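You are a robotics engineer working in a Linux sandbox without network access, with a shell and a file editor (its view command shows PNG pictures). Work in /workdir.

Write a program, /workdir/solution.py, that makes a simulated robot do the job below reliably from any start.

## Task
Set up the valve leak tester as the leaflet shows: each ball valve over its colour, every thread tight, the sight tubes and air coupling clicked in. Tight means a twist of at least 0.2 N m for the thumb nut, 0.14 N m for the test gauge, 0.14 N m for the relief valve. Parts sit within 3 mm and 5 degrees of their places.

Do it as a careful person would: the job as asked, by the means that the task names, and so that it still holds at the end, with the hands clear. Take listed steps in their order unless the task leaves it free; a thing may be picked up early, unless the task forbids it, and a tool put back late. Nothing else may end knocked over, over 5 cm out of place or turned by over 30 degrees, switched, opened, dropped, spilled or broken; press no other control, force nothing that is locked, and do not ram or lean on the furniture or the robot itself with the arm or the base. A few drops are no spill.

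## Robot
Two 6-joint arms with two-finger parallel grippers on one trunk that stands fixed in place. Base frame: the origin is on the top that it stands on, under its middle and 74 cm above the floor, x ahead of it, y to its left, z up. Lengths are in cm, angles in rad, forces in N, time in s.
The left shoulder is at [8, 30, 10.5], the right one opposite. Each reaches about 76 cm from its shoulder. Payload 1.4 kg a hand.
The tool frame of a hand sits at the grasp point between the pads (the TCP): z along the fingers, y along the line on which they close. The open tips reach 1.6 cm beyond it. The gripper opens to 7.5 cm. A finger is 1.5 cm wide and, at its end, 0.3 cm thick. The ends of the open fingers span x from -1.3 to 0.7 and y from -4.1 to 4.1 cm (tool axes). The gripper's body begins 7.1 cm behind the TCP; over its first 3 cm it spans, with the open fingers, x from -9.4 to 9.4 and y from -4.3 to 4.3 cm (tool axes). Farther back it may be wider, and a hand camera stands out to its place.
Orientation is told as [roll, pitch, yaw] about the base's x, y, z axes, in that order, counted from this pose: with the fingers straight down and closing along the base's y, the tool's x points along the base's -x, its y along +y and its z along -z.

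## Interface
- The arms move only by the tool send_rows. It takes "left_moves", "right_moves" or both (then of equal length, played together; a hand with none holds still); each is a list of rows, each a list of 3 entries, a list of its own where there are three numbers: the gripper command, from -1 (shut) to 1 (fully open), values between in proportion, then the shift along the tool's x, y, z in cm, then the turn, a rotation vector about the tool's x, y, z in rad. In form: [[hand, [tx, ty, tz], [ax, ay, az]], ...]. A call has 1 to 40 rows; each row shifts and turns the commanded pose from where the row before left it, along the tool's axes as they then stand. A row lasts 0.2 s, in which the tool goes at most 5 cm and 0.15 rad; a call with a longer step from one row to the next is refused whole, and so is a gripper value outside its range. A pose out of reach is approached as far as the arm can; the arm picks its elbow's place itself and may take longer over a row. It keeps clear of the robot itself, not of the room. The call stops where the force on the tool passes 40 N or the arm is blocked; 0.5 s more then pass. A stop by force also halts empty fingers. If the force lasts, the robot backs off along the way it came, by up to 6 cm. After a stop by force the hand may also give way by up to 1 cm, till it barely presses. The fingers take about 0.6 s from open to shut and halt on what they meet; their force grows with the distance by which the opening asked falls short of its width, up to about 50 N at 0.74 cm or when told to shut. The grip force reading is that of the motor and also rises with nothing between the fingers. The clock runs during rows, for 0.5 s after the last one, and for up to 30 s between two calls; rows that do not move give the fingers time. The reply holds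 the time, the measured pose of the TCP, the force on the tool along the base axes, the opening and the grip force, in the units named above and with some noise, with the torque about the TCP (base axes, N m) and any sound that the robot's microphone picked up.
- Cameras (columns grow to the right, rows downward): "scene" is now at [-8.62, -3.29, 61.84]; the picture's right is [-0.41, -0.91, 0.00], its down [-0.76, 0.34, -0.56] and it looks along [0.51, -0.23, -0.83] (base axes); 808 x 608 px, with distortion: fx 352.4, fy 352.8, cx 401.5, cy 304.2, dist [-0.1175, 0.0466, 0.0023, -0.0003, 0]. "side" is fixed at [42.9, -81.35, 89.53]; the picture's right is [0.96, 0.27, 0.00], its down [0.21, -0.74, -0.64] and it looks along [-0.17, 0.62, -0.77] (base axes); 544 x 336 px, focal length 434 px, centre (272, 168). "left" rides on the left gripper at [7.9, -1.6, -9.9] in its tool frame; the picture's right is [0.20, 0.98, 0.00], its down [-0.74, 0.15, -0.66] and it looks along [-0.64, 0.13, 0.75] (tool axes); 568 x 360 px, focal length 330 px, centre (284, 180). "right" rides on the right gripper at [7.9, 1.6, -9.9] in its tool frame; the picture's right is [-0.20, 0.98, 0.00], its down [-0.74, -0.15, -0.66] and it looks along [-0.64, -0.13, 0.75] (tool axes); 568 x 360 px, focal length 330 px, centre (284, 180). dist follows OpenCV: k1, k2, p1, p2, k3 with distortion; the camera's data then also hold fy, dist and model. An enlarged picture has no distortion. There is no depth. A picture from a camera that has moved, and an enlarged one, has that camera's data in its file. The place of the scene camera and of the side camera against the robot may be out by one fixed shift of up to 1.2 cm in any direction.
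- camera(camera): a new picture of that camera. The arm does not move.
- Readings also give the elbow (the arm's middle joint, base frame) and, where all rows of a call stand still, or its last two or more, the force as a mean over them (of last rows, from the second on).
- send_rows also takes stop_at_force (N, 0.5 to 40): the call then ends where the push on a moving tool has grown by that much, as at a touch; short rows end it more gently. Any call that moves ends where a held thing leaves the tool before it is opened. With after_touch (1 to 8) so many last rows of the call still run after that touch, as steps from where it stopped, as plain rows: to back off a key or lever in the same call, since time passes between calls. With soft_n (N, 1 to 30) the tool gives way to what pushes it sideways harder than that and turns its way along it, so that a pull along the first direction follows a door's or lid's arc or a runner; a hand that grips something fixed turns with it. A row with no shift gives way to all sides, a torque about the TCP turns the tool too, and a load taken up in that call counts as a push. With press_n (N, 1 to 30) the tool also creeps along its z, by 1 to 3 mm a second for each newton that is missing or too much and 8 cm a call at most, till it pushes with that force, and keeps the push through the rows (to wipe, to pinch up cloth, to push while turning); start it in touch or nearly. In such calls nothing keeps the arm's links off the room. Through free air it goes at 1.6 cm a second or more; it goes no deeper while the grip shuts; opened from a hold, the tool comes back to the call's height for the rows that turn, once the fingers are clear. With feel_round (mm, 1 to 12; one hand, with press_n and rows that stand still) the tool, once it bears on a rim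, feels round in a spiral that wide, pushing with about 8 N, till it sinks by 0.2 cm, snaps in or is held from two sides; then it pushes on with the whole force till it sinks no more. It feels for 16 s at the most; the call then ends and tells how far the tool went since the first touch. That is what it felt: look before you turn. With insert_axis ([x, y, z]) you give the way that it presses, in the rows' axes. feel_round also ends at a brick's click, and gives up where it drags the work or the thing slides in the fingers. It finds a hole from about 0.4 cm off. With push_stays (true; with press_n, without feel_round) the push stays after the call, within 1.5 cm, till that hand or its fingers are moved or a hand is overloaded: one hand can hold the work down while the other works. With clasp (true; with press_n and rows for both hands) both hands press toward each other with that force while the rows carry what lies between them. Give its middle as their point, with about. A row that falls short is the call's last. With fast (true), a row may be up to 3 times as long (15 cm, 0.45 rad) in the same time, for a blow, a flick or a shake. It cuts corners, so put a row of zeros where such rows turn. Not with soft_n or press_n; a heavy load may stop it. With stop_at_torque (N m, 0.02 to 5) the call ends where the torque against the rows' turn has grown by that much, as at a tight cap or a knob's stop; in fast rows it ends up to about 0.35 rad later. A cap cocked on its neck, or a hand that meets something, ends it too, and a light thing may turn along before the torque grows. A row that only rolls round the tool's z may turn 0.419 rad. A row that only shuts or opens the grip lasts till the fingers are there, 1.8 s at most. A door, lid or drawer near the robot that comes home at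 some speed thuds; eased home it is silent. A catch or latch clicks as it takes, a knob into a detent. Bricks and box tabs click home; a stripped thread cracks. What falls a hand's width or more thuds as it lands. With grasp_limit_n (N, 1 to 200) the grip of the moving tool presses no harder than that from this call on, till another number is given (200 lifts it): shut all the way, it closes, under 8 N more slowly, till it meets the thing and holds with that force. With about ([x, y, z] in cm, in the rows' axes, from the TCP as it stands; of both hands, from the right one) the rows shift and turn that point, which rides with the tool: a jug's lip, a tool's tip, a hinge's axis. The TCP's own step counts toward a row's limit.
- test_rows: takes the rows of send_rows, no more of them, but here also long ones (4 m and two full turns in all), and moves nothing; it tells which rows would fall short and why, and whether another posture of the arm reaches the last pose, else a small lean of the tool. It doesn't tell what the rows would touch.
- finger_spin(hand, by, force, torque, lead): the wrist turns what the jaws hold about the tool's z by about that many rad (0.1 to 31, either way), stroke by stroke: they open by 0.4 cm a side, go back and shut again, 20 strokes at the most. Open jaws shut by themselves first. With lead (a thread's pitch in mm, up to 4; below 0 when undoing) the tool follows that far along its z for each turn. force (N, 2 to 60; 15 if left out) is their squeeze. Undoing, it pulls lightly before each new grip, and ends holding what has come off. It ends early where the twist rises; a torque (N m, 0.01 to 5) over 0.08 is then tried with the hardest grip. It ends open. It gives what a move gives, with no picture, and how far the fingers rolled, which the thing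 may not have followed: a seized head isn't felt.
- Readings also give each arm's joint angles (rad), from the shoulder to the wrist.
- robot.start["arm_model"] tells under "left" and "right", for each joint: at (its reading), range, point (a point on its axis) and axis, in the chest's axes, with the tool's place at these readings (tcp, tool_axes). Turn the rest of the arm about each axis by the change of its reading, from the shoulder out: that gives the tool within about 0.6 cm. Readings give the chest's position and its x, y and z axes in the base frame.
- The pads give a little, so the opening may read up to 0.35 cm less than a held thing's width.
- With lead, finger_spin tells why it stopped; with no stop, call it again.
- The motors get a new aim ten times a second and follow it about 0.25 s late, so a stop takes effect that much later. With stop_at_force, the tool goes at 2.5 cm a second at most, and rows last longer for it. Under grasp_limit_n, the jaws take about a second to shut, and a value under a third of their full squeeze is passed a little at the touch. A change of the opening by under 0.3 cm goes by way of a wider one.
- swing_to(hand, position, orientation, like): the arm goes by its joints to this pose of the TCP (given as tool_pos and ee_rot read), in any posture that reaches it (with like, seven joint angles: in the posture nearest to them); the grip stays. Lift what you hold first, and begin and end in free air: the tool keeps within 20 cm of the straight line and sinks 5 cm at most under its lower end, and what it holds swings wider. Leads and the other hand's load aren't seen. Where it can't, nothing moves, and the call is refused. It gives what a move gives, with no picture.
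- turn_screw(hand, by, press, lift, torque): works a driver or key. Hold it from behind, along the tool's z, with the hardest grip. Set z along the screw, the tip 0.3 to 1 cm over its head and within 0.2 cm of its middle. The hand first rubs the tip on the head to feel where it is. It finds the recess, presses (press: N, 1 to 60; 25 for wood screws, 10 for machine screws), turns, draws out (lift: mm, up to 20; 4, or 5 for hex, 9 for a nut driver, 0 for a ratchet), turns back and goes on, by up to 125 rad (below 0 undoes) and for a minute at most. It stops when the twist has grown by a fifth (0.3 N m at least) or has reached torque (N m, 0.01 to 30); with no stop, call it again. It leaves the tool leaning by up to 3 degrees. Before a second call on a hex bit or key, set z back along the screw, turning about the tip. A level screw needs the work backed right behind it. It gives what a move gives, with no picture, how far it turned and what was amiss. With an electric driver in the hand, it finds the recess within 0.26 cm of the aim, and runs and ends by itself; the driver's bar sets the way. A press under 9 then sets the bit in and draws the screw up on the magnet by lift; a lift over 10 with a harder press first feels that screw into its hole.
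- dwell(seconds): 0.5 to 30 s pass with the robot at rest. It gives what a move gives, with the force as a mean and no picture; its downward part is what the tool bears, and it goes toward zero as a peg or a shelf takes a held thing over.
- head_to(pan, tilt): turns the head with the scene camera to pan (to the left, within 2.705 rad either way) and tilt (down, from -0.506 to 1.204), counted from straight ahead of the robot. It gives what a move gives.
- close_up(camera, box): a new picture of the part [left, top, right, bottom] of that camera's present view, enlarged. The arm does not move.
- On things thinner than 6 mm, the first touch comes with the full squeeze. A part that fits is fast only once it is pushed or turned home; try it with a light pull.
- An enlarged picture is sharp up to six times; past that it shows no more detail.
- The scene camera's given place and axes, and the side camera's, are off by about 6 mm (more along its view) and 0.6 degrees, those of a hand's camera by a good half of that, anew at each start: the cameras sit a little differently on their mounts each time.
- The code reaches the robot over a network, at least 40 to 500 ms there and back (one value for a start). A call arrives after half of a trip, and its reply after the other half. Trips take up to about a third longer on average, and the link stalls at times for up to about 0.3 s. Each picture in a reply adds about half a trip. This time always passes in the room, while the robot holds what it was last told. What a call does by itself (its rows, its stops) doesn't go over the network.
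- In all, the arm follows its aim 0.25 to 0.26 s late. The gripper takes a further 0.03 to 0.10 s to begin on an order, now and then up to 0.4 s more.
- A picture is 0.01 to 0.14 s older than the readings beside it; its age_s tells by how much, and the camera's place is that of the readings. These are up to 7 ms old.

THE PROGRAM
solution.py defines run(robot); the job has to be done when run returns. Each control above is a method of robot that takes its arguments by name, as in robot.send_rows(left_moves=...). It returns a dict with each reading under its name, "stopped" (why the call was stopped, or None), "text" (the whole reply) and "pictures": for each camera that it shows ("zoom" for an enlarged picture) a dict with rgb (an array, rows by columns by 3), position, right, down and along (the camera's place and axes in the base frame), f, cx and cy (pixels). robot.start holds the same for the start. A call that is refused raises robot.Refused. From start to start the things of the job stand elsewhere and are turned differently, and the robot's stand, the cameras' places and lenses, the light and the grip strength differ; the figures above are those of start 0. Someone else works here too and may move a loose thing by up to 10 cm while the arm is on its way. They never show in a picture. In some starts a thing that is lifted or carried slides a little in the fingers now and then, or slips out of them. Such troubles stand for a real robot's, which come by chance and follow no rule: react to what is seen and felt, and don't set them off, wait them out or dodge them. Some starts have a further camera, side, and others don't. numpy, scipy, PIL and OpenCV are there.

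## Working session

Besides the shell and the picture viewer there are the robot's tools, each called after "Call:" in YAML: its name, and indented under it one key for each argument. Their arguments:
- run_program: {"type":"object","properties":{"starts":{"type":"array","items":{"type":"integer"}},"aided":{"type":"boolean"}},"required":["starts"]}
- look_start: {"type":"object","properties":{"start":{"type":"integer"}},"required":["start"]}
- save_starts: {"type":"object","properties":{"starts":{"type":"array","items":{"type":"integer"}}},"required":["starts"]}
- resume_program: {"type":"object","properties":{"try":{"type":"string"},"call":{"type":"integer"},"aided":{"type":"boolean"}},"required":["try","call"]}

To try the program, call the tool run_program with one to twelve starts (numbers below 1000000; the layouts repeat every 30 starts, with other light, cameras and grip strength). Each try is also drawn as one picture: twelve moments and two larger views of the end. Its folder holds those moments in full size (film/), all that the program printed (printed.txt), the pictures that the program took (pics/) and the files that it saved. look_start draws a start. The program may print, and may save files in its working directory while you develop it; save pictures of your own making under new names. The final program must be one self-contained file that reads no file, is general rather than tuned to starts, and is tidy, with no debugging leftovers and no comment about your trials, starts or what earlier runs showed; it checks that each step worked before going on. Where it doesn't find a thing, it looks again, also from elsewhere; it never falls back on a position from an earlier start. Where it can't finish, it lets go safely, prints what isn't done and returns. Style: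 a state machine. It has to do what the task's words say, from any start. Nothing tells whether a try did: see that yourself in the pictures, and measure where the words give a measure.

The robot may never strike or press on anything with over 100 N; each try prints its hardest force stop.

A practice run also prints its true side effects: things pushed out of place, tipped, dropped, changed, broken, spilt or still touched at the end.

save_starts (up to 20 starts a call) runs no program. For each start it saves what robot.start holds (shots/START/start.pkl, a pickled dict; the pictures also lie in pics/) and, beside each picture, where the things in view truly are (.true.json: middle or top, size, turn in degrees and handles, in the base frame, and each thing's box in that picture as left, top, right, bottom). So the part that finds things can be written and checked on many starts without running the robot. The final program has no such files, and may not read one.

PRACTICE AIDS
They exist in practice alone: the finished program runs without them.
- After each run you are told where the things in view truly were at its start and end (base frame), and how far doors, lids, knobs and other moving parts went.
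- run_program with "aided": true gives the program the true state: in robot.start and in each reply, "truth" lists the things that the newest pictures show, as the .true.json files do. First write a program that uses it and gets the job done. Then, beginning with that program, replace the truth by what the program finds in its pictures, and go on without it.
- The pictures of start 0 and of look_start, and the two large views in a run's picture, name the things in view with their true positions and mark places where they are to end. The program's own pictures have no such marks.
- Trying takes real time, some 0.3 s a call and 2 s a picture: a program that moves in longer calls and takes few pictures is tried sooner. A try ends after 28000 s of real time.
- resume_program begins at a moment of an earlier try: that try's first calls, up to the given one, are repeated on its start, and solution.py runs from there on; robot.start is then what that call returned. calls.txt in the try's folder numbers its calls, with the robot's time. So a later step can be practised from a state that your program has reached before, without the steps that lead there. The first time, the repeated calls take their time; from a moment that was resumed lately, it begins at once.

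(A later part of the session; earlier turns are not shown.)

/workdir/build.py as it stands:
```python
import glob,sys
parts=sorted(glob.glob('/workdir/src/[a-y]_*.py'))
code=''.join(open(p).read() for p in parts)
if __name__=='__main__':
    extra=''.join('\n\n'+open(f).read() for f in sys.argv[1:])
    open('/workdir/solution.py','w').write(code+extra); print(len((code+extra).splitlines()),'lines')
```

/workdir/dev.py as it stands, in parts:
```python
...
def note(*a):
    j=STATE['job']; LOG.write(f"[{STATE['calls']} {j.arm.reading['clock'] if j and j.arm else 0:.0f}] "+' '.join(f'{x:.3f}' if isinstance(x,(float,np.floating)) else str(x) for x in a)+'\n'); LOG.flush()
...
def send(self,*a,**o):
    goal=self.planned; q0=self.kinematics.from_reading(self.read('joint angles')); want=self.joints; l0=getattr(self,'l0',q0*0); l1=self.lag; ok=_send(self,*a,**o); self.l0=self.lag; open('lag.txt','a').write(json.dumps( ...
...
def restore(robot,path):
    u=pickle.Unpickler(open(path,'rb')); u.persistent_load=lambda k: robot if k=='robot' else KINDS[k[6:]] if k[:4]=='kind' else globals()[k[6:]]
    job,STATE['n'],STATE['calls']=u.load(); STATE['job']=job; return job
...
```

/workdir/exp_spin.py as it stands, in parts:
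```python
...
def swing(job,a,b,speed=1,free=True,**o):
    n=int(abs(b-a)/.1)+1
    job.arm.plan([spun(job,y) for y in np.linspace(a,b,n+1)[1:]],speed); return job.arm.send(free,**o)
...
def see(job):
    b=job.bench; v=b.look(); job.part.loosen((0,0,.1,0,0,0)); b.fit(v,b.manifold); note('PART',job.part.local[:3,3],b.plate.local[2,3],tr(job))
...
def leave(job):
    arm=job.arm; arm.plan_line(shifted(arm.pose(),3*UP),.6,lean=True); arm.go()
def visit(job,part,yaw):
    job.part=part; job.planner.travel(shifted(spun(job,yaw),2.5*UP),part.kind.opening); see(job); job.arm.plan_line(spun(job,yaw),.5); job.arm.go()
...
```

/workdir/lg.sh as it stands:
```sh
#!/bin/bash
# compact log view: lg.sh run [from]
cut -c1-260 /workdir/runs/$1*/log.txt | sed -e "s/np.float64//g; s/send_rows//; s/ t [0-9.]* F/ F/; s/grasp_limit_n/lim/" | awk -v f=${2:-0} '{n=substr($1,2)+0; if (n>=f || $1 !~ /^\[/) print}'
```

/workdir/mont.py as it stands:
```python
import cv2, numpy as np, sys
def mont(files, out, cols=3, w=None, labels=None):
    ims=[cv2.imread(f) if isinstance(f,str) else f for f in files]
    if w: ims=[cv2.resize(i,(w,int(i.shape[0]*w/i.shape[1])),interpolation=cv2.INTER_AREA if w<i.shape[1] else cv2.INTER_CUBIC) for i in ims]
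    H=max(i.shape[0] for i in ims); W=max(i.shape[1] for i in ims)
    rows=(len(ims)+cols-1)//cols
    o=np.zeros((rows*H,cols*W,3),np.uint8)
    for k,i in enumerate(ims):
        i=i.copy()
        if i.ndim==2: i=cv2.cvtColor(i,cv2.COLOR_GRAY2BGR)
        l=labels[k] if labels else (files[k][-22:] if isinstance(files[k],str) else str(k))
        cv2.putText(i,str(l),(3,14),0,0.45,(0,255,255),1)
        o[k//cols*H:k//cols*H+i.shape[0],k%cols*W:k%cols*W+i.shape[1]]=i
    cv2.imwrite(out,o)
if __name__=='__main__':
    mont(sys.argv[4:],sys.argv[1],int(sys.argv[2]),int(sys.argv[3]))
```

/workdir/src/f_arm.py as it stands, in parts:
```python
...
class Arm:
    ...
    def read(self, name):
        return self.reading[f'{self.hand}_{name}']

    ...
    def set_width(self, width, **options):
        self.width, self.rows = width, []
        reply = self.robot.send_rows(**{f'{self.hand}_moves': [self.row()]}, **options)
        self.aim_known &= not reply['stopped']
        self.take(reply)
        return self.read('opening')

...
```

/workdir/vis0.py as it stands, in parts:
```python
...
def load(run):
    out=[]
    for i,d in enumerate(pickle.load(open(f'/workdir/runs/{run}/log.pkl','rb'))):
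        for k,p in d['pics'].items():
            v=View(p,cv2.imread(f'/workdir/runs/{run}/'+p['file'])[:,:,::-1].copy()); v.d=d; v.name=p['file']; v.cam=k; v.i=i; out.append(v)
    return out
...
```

Call:
resume_program:
  try: "019_start1"
  call: 562
  aided: true

```text
start 1: the program ran to its end; ended at 1314 s after 139 calls; force stops 0; side effects: none; picture: runs/021_start1/film.png
truly, at the start (base frame, cm): ball valve middle [17.1, 58.0, 2.3], turned -166.0 degrees; ball valve middle [20.4, 63.5, 2.3], turned -166.0 degrees; ball valve middle [22.7, 54.6, 2.3], turned -166.0 degrees; ball valve middle [16.0, 62.4, 2.3], turned -166.0 degrees; ball valve middle [21.5, 59.1, 2.3], turned -166.0 degrees; ball valve middle [18.2, 53.5, 2.3], turned -166.0 degrees; clamp plate middle [41.5, 36.0, 1.8], turned -83.0 degrees; thumb nut middle [29.1, 58.5, 0.8], turned 159.0 degrees; sight tube middle [20.9, 10.2, 3.8], turned -154.0 degrees; sight tube middle [23.0, 6.0, 3.8], turned -154.0 degrees; sight tube middle [25.0, 1.9, 3.8], turned -154.0 degrees; sight tube middle [25.1, 12.2, 3.8], turned -154.0 degrees; sight tube middle [27.1, 8.0, 3.8], turned -154.0 degrees; sight tube middle [29.1, 3.9, 3.8], turned -154.0 degrees; test gauge middle [40.7, 3.8, 2.6], turned -61.0 degrees; relief valve middle [38.2, 8.2, 2.7], turned -61.0 degrees
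truly, at the end (base frame, cm): ball valve middle [25.7, 43.0, 2.8], turned 169.0 degrees; ball valve middle [25.7, 39.4, 2.8], turned 152.0 degrees; ball valve middle [25.7, 32.2, 2.8], turned 144.0 degrees; ball valve middle [25.7, 35.8, 2.8], turned 125.0 degrees; ball valve middle [25.7, 28.6, 2.8], turned 128.0 degrees; ball valve middle [25.7, 25.0, 2.8], turned 126.0 degrees; clamp plate middle [25.7, 34.0, 3.7], turned -90.0 degrees; thumb nut middle [25.7, 47.8, 5.0], turned -3.0 degrees; thumb nut middle [25.7, 20.2, 5.0], turned -53.0 degrees; sight tube middle [25.7, 43.0, 6.4], turned -65.0 degrees; sight tube middle [22.9, 6.0, 3.8], turned -154.0 degrees; sight tube middle [25.0, 1.9, 3.8], turned -154.0 degrees; sight tube middle [25.7, 39.4, 6.4], turned -23.0 degrees; sight tube middle [27.1, 8.0, 3.8], turned -154.0 degrees; sight tube middle [29.1, 3.9, 3.8], turned -154.0 degrees; test gauge middle [32.1, 41.8, 3.8], turned 72.0 degrees
```

```bash
cd /workdir; ./lg.sh 021 | grep -E "held|placed|check|off|o [0-9.]+ [0-9.]+ [a-z]|Error|Setb|line|    4  F" | cut -c1-175 | sed 's/, (3.7, .*//'; python3 mont.py tmp/m.jpg 3 480 runs/021_start1/z_*.png
```

```text
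[568 1160]    4  F [-3.7, 4.4, -1.0] M [-0.04, -0.02, -0.05] o 3.100 0.000
[572 1166] held [-0.14  -0.009  2.562] [-0.012  0.003 -1.   ]
[577 1174]    4  F [0.0, 0.3, 0.6] M [0.08, 0.01, 0.06] o 1.680 25.900
[578 1176] off [-0.029  0.09   1.296]
[581 1176]    4  F [1.7, 1.2, 4.0] M [-0.01, 0.08, 0.0] o 1.680 25.800
[582 1179] off [-0.014  0.027  0.861] (None
[584 1181] off [0.005 0.04  0.768] (None
[585 1181]    4  F [0.3, 0.3, 8.4] M [-0.04, 0.04, 0.02] o 1.680 25.900
[586 1183] off 4 [0.007 0.031 0.588] [-0.23   0.018  2.608] (None
[587 1183]    4  F [0.7, 0.6, 10.8] M [-0.04, 0.05, 0.05] o 1.680 26.100
[588 1185] off 8 [0.022 0.034 0.462] [-0.241  0.024  2.619] (None
[589 1185]    4  F [1.5, 1.5, 12.9] M [0.0, 0.03, 0.01] o 1.680 25.700 heard: snap
[590 1187] off 12 [0.032 0.03  0.057] [-0.24   0.027  2.621] (None
[591 1187]    4  F [1.2, 1.0, 17.6] M [-0.02, 0.0, 0.07] o 1.680 26.100
[592 1189] off 16 [0.04  0.031 0.044] [-0.245  0.033  2.626] (None
[593 1189]    4  F [2.6, -0.7, 21.0] M [0.04, 0.1, -0.01] o 1.680 25.900
[594 1191] off 22 [0.05  0.055 0.043] [-0.249  0.039  2.63 ] (None
[595 1191]    4  F [2.7, 1.0, 3.1] M [0.05, 0.06, 0.06] o 1.680 25.900
[596 1193] off 0 [0.021 0.07  0.16 ] [-0.252  0.046  2.633] (None
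[597 1193]    4  F [1.1, 0.2, -1.5] M [0.04, 0.09, 0.02] o 1.680 26.400
[598 1195] off -3 [-0.013  0.079  0.171] [-0.256  0.053  2.637] (None
[599 1195]    4  F [2.0, 0.4, -2.2] M [0.03, 0.1, 0.07] o 1.680 25.700
[600 1198] off -6 [-0.026  0.081  0.206] [-0.257  0.057  2.639] (None
[601 1198]    4  F [1.6, -0.7, 2.8] M [0.0, 0.06, 0.01] o 1.680 25.900
[602 1200] off 0 [0.031 0.069 0.116] [-0.256  0.063  2.639] (None
[605 1203] placed [8.419 6.453 0.037] (None
[612 1211]    4  F [-0.6, 2.1, -1.9] M [-0.01, 0.01, -0.01] o 3.080 0.100
[615 1216] held [-0.025 -0.012  5.056] [-0.     0.003 -1.   ]
[620 1223]    4  F [1.5, 2.2, 2.3] M [-0.01, 0.06, -0.02] o 1.930 28.000
[622 1227] off [0.078 0.095 1.331]
[625 1227]    4  F [2.3, 1.0, 10.1] M [-0.07, 0.06, -0.03] o 1.930 28.200
[626 1229] off [0.057 0.148 1.316] (([25.7, 43.2, 7.6], -67.0, 1, [4.5, 10.8])
[627 1229]    4  F [0.4, -0.1, 1.7] M [0.06, 0.16, -0.05] o 1.920 27.900 heard: snap
[628 1231] off 4 [-0.007  0.034  0.1  ] [ 0.011 -0.008  4.993] (([25.7, 43.1, 6.4], -66.0, 1, [3.3, 9.6])
[629 1231]    4  F [0.6, -0.2, 6.8] M [0.07, 0.12, -0.03] o 1.920 28.000
[630 1233] off 8 [0.014 0.04  0.078] [ 0.003 -0.005  4.994] (([25.7, 43.1, 6.4], -66.0, 1, [3.3, 9.6])
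[631 1233]    4  F [-0.1, -0.7, 10.1] M [0.1, 0.03, 0.02] o 1.920 27.900
[632 1235] off 12 [0.026 0.049 0.07 ] [ 0.001 -0.004  4.995] (([25.7, 43.1, 6.4], -66.0, 1, [3.3, 9.6])
[633 1235]    4  F [0.7, 0.2, 13.7] M [0.06, 0.04, -0.02] o 1.920 27.900
[634 1237] off 16 [0.03  0.047 0.06 ] [-0.004  0.002  4.996] (([25.7, 43.1, 6.4], -66.0, 0, [3.3, 9.6])
[635 1237]    4  F [-0.4, -0.1, 18.9] M [0.1, 0.01, -0.03] o 1.920 27.700
[636 1239] off 22 [0.045 0.043 0.033] [-0.007  0.008  4.993] (([25.7, 43.1, 6.4], -65.0, 0, [3.3, 9.6])
[637 1239]    4  F [0.1, -0.4, 0.1] M [0.1, 0.02, -0.07] o 1.920 27.900
[638 1241] off 0 [-0.039  0.015  0.19 ] [-0.01   0.01   4.991] (([25.7, 43.1, 6.4], -65.0, 0, [3.3, 9.6])
[639 1241]    4  F [-0.7, -1.4, -3.1] M [0.1, 0.06, -0.05] o 1.920 27.600
[640 1244] off -3 [-0.087 -0.004  0.216] [-0.011  0.011  4.991] (([25.7, 43.1, 6.4], -65.0, 0, [3.3, 9.6])
[641 1244]    4  F [0.8, -0.1, -5.6] M [0.16, 0.12, -0.07] o 1.920 28.500
[642 1246] off -6 [-0.09   0.002  0.23 ] [-0.011  0.012  4.992] (([25.7, 43.1, 6.4], -65.0, 0, [3.3, 9.6])
[643 1246]    4  F [0.0, -0.2, 0.0] M [0.09, 0.01, -0.04] o 1.920 28.000
[644 1248] off 0 [-0.008  0.026  0.151] [-0.011  0.013  4.991] (([25.7, 43.1, 6.4], -65.0, 0, [3.3, 9.6])
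[647 1251] placed [-9.049  0.017  1.578] (([25.7, 43.0, 6.4], -65.0, 0, [3.3, 9.6])
[654 1260]    4  F [-1.1, -1.0, -1.6] M [-0.07, -0.02, 0.05] o 3.120 0.100
[656 1263]    4  F [-1.1, 0.5, 0.9] M [-0.06, 0.0, 0.05] o 3.120 0.100
[659 1268] held [-0.073 -0.025  4.867] [ 0.001  0.006 -1.   ]
[664 1276]    4  F [1.0, 1.8, 2.6] M [0.05, 0.1, -0.04] o 1.940 27.500
[668 1283] off [-0.092 -0.128  1.138]
[672 1285] off [-0.002  0.058  0.39 ] (([25.6, 39.5, 6.7], -24.0, 0, [3.6, 9.9])
[674 1286] off [0.01  0.023 0.233] (([25.7, 39.5, 6.5], -24.0, 0, [3.4, 9.7])
[676 1288] off [0.028 0.027 0.178] (([25.7, 39.4, 6.5], -24.0, 1, [3.3, 9.7])
[677 1288]    3  F [0.7, -0.6, 6.2] M [0.06, 0.18, -0.04] o 1.940 28.200 heard: snap
[678 1290] off [0.025 0.057 0.072] (([25.7, 39.4, 6.4], -24.0, 1, [3.3, 9.6])
[679 1290]    4  F [-0.9, -0.5, 10.2] M [0.12, 0.14, -0.01] o 1.940 27.800
[680 1292] off 4 [0.021 0.072 0.065] [-0.064 -0.018  4.842] (([25.7, 39.4, 6.4], -24.0, 1, [3.3, 9.6])
[681 1292]    4  F [-0.6, -0.4, 13.0] M [0.14, 0.07, -0.03] o 1.940 28.000
[682 1294] off 8 [0.02  0.085 0.062] [-0.077 -0.01   4.84 ] (([25.7, 39.4, 6.4], -24.0, 0, [3.3, 9.6])
[683 1294]    4  F [1.0, -0.6, 17.8] M [0.13, 0.14, -0.07] o 1.940 28.200
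[684 1297] off 12 [0.03  0.075 0.058] [-0.084 -0.002  4.836] (([25.7, 39.4, 6.4], -24.0, 0, [3.3, 9.6])
[685 1297]    4  F [-0.1, -1.2, 19.5] M [0.11, 0.14, 0.03] o 1.940 28.100
[686 1299] off 16 [0.037 0.071 0.036] [-0.093  0.005  4.826] (([25.7, 39.4, 6.4], -24.0, 0, [3.3, 9.6])
[687 1299]    4  F [0.9, -1.4, 23.4] M [0.0, 0.13, 0.0] o 1.940 28.300
[688 1301] off 22 [-0.094  0.029 -0.208] [-0.105  0.007  4.818] (([25.7, 39.4, 6.4], -24.0, 0, [3.3, 9.6])
[689 1301]    4  F [-1.8, -1.7, 6.9] M [0.15, 0.04, -0.05] o 1.940 28.600
[690 1303] off 0 [0.039 0.016 0.124] [-0.109  0.011  4.815] (([25.7, 39.4, 6.4], -24.0, 0, [3.3, 9.6])
[691 1303]    4  F [0.2, -1.9, 2.2] M [0.13, 0.26, -0.05] o 1.940 27.900
[692 1305] off -3 [0.032 0.01  0.135] [-0.115  0.014  4.813] (([25.7, 39.4, 6.4], -23.0, 0, [3.3, 9.6])
[693 1305]    4  F [0.7, 0.1, 1.1] M [0.08, 0.17, -0.03] o 1.940 28.000
[694 1307] off -6 [ 0.032 -0.016  0.134] [-0.117  0.016  4.812] (([25.7, 39.4, 6.4], -23.0, 0, [3.3, 9.6])
[695 1307]    4  F [0.0, -0.6, 6.0] M [0.14, 0.14, -0.01] o 1.940 28.200
[696 1310] off 0 [0.015 0.024 0.126] [-0.116  0.018  4.811] (([25.7, 39.4, 6.4], -23.0, 0, [3.3, 9.6])
[699 1313] placed [-5.449  0.025  1.566] (([25.7, 39.4, 6.4], -23.0, 0, [3.3, 9.6])
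[701 1313] checkpoint clicks
```

View /workdir/tmp/m.jpg

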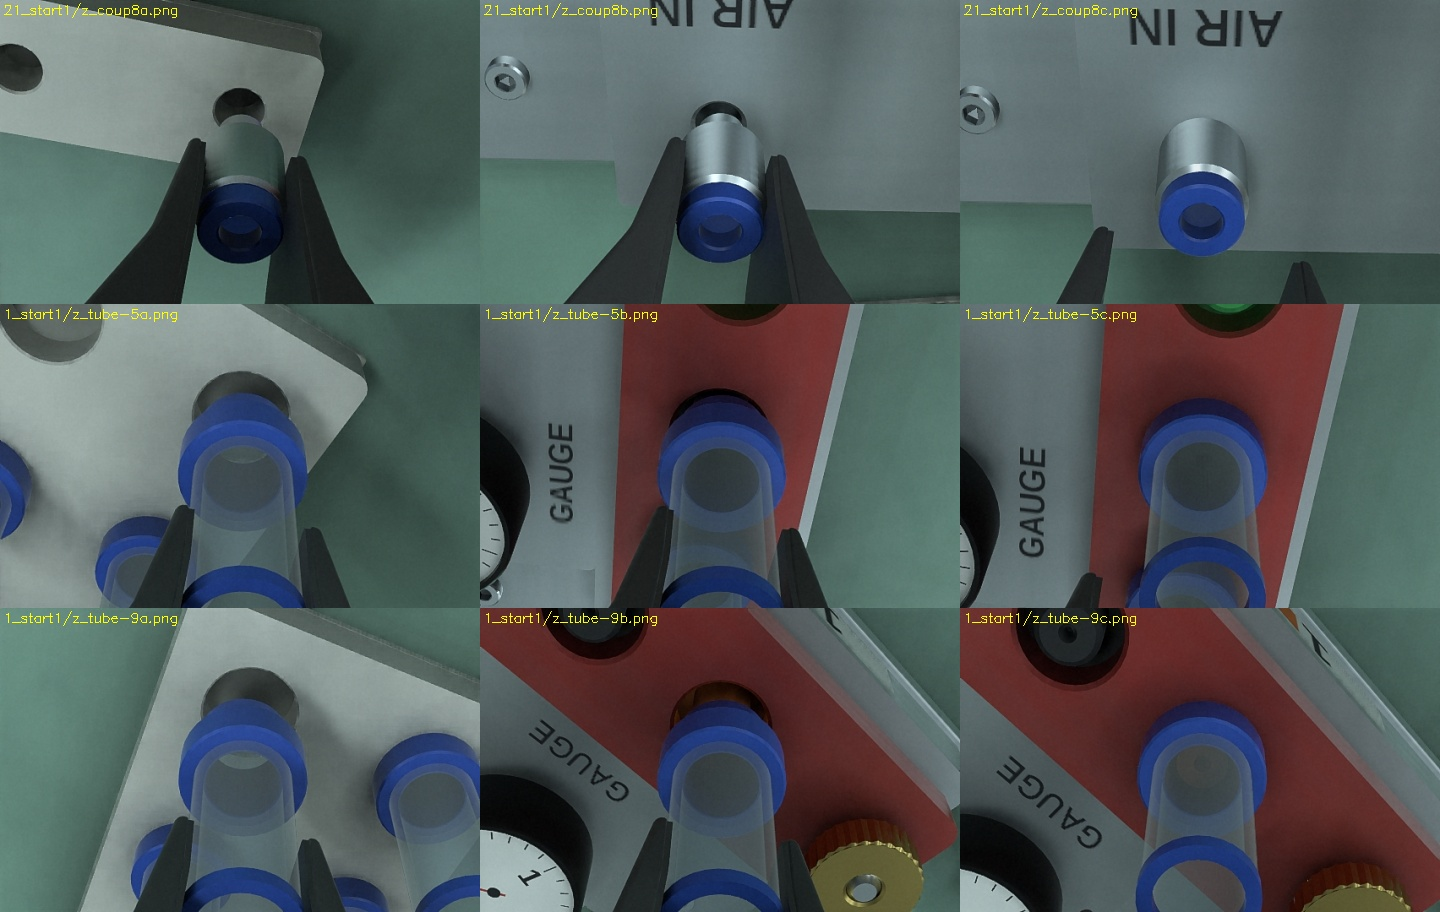

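```bash
cd /workdir; cat > exp4.py <<'E'
@guarded
def run(robot):
    job=restore(robot,'/workdir/runs/019_start1/ck_562_threads.pkl'); b=job.bench; arm=job.arm
    for part in [p for p in b.parts if p.name in ('gauge','relief valve')]:
        visit(job,part,1.5); arm.set_width(0,grasp_limit_n=200); y=1.5
        for k in range(14):
            swing(job,y,y-.04,.6,False); y-=.04; m=arm.read('moment')[2]; arm.send(False); note('FINE',round(np.degrees(y)),'Mz',m,arm.read('moment')[2],'o',arm.read('opening'),(arm.lag*1000).round().astype(int),[k for k in arm.reading if 'hear' in k or 'sound' in k])
        arm.set_width(part.kind.opening); see(job); leave(job)
    note(list(arm.reading))
E
python3 build.py dev.py exp_spin.py exp4.py
```

```text
1641 lines
```

Call:
resume_program:
  try: "019_start1"
  call: 562
  aided: true

```text
start 1: the program ran to its end; ended at 1240 s after 70 calls; force stops 0; side effects: none; picture: runs/022_start1/film.png
truly, at the start (base frame, cm): ball valve middle [17.1, 58.0, 2.3], turned -166.0 degrees; ball valve middle [20.4, 63.5, 2.3], turned -166.0 degrees; ball valve middle [22.7, 54.6, 2.3], turned -166.0 degrees; ball valve middle [16.0, 62.4, 2.3], turned -166.0 degrees; ball valve middle [21.5, 59.1, 2.3], turned -166.0 degrees; ball valve middle [18.2, 53.5, 2.3], turned -166.0 degrees; clamp plate middle [41.5, 36.0, 1.8], turned -83.0 degrees; thumb nut middle [29.1, 58.5, 0.8], turned 159.0 degrees; sight tube middle [20.9, 10.2, 3.8], turned -154.0 degrees; sight tube middle [23.0, 6.0, 3.8], turned -154.0 degrees; sight tube middle [25.0, 1.9, 3.8], turned -154.0 degrees; sight tube middle [25.1, 12.2, 3.8], turned -154.0 degrees; sight tube middle [27.1, 8.0, 3.8], turned -154.0 degrees; sight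 tube middle [29.1, 3.9, 3.8], turned -154.0 degrees; test gauge middle [40.7, 3.8, 2.6], turned -61.0 degrees; relief valve middle [38.2, 8.2, 2.7], turned -61.0 degrees
truly, at the end (base frame, cm): ball valve middle [25.7, 43.0, 2.8], turned 169.0 degrees; ball valve middle [25.7, 39.4, 2.8], turned 152.0 degrees; ball valve middle [25.7, 32.2, 2.8], turned 144.0 degrees; ball valve middle [25.7, 35.8, 2.8], turned 125.0 degrees; ball valve middle [25.7, 28.6, 2.8], turned 128.0 degrees; ball valve middle [25.7, 25.0, 2.8], turned 126.0 degrees; clamp plate middle [25.7, 34.0, 3.7], turned -90.0 degrees; thumb nut middle [25.7, 47.8, 5.0], turned -3.0 degrees; thumb nut middle [25.7, 20.2, 5.0], turned -53.0 degrees; sight tube middle [20.9, 10.2, 3.8], turned -154.0 degrees; sight tube middle [23.0, 6.0, 3.8], turned -154.0 degrees; sight tube middle [25.0, 1.9, 3.8], turned -154.0 degrees; sight tube middle [25.1, 12.2, 3.8], turned -154.0 degrees; sight tube middle [27.1, 8.0, 3.8], turned -154.0 degrees; sight tube middle [29.1, 3.9, 3.8], turned -154.0 degrees; test gauge middle [32.1, 41.8, 3.8], turned 72.0 degrees
```

```bash
cd /workdir; ./lg.sh 022 | grep -E "FINE|PART|o [0-9.]+ [0-9.]+ [a-z]|Error|Setb|line|clock" | cut -c1-400; python3 - <<'E'
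import pickle
M=pickle.load(open('/workdir/tmp/M.pkl','rb')); print(type(M), len(M)); print(list(M.items())[:2] if isinstance(M,dict) else M[:2])
E
cat t_find.py | head -40
```

```text
[564 1149] PART [0.995 6.448 0.095] 0.288 (None, (3.7, [3.1, 4.3]))
[568 1155] FINE 84 Mz 0.360 0.420 o 2.440 [-12   1 -17   8   9 -36] []
[570 1158] FINE 81 Mz 0.660 0.600 o 2.440 [-14  -2 -19  -9  11 -62] []
[572 1160] FINE 79 Mz 0.790 0.800 o 2.440 [-16   3 -19 -12  11 -72] []
[574 1163] FINE 77 Mz 0.860 0.770 o 2.440 [-18   0 -16 -16  11 -78] []
[576 1165] FINE 74 Mz 0.950 0.920 o 2.450 [-19 -16 -21 -14  11 -95] []
[578 1168] FINE 72 Mz 0.910 0.860 o 2.460 [-20   5 -21 -13  11 -92] []
[580 1171] FINE 70 Mz 0.850 0.820 o 2.460 [-21   4 -20 -11  11 -82] []
[582 1174] FINE 68 Mz 0.780 0.720 o 2.460 [-21   0 -17 -13  13 -75] []
[584 1176] FINE 65 Mz 0.750 0.690 o 2.460 [-20 -15 -21  -7  11 -72] []
[586 1179] FINE 63 Mz 0.540 0.580 o 2.450 [-18  -1 -15 -12  11 -54] []
[588 1181] FINE 61 Mz 0.590 0.570 o 2.440 [-15 -18 -18  -6   9 -55] []
[590 1184] FINE 58 Mz 0.680 0.630 o 2.440 [-17   3 -19  -7   9 -66] []
[592 1186] FINE 56 Mz 0.770 0.770 o 2.440 [-18 -11 -22  -6  10 -83] []
[594 1189] FINE 54 Mz 0.900 0.860 o 2.450 [-18   3 -18 -12  10 -88] []
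[596 1190] PART [0.995 6.447 0.106] 0.288 (None, (3.7, [3.1, 4.3]))
[599 1195] PART [-7.807  6.446  0.076] 0.288 (([32.1, 41.8, 3.8], 72.0, 0, [1.8, 5.7]), (3.7, [3.1, 4.3]))
[603 1201] FINE 84 Mz 0.470 0.460 o 4.070 [ -6   1 -20  17  12 -36] []
[605 1204] FINE 81 Mz 0.810 0.790 o 4.070 [ -9   1 -21  11  12 -67] []
[607 1206] FINE 79 Mz 1.090 1.070 o 4.070 [-13   3 -22 -11  14 -99] []
[609 1209] FINE 77 Mz 1.390 1.410 o 4.070 [ -15    2  -20  -17   14 -124] []
[611 1212] FINE 74 Mz 1.410 1.360 o 4.070 [ -17   -1  -19  -21   12 -133] []
[613 1214] FINE 72 Mz 1.270 1.280 o 4.070 [ -18  -15  -24  -13   10 -127] []
[615 1217] FINE 70 Mz 1.160 1.090 o 4.060 [ -21   -2  -17  -17    9 -112] []
[617 1220] FINE 68 Mz 1.180 1.200 o 4.060 [ -21  -16  -21  -13    7 -122] []
[619 1222] FINE 65 Mz 1.350 1.270 o 4.060 [ -24   -1  -20  -17   -7 -132] []
[621 1225] FINE 63 Mz 1.510 1.500 o 4.060 [ -23  -16  -22  -14    3 -151] []
[623 1228] FINE 61 Mz 1.660 1.700 o 4.060 [ -26   -3  -16  -20  -11 -158] []
[625 1231] FINE 58 Mz 1.760 1.800 o 4.060 [ -27  -16  -22  -18  -13 -177] []
[627 1234] FINE 56 Mz 1.530 1.590 o 4.070 [ -30   -2  -17  -14  -11 -149] []
[629 1237] FINE 54 Mz 1.440 1.410 o 4.070 [ -27  -17  -22  -11  -13 -145] []
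[631 1238] PART [-7.807  6.446  0.099] 0.288 (([32.1, 41.8, 3.8], 72.0, 0, [1.8, 5.7]), (3.7, [3.1, 4.3]))
[632 1240] ['stopped', 'text', 'clock', 'left_tool_pos', 'left_ee_rot', 'left_contact_force', 'left_moment', 'left_opening', 'left_gripper_force', 'left_joint angles', 'left_elbow', 'right_tool_pos', 'right_ee_rot', 'right_contact_force', 'right_moment', 'righ
<class 'numpy.ndarray'> 4
[[-3.95648969e-03  9.99589520e-01  2.83749397e-02  2.62092208e+01]
 [-9.99079896e-01 -2.73952123e-03 -4.28001825e-02  3.42863801e+01]]
import build; exec(build.code); import truth,pickle,time,sys; from mont import mont
np.set_printoptions(suppress=True,linewidth=200)
GRID=[(x,y) for x in(-4.6,0,4.6) for y in(-2.3,2.3)]
def kit(w):
    o={}
    o['manifold']=Node(w,'manifold',None,frame([0,0,BLOCK_TOP]),FIXED,manifold_shape()); o['plate']=Node(w,'plate',None,frame([0,0,1.2]),FIXED,plate_shape())
    for n,h,sh in(('valves',2.3,lambda:valve_shape(ANY_VALVE)),('tubes',1.6,tube_shape)):
        t=o[n]=Node(w,n,None,frame([0,0,h]),FIXED,tray_shape(6.8,4.4,h,GRID))
        for p in GRID: Node(w,'p',t,frame([*p,0]),SEATED,sh())
    t=o['fit']=Node(w,'fit',None,frame([0,0,1.7]),FIXED,tray_shape(6.6,1.7,1.7,[(-5,0),(0,0),(5,0)]))
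    for x,sh in((-5,relief_shape),(0,gauge_shape),(5,coupling_shape)): Node(w,'p',t,frame([x,0,0]),SEATED,sh())
    o['nut']=Node(w,'nut',None,frame(),FIXED,nut_shape()); return o
if __name__=='__main__':
  for s in range(0,30):
    p=truth.start(s)['pictures']['scene']; w=World(); eye=Node(w,'eye',None,View.given_pose(p),FIXED); v=View(p,mat_colour(p['rgb']),eye); o=kit(w); T=truth.things(s); t0=time.time(); line=f'{s:2d}'
    for n,tn in(('manifold',None),('plate','clamp plate'),('valves','ball valve'),('tubes','sight tube'),('fit','test gauge'),('nut','thumb nut')):
        f=search(v,o[n],(30,10),70,.3 if n=='nut' else .4,1 if n=='nut' else 72); c=[t['centre'][:2] for t in T if t['name']==tn]
        if n=='nut': line+=' nut '+' '.join(f'{a:.2f}/{min([norm(b[:2,3]-x) for x in c]+[99]):.0f}' for a,b in f[:3])
        elif n=='manifold': line+=f' M {f[0][0]:.2f} {f[0][1][:2,3].round().astype(int)}'
        else: line+=f' {n[:2]} {f[0][0]:.2f}/{norm(f[0][1][:2,3]-np.mean(c,0)) if c else -1:.1f}/{max([a for a,b in f if norm(b[:2,3]-f[0][1][:2,3])>12]+[0]):.2f}'
    print(line,round(time.time()-t0,1))
```

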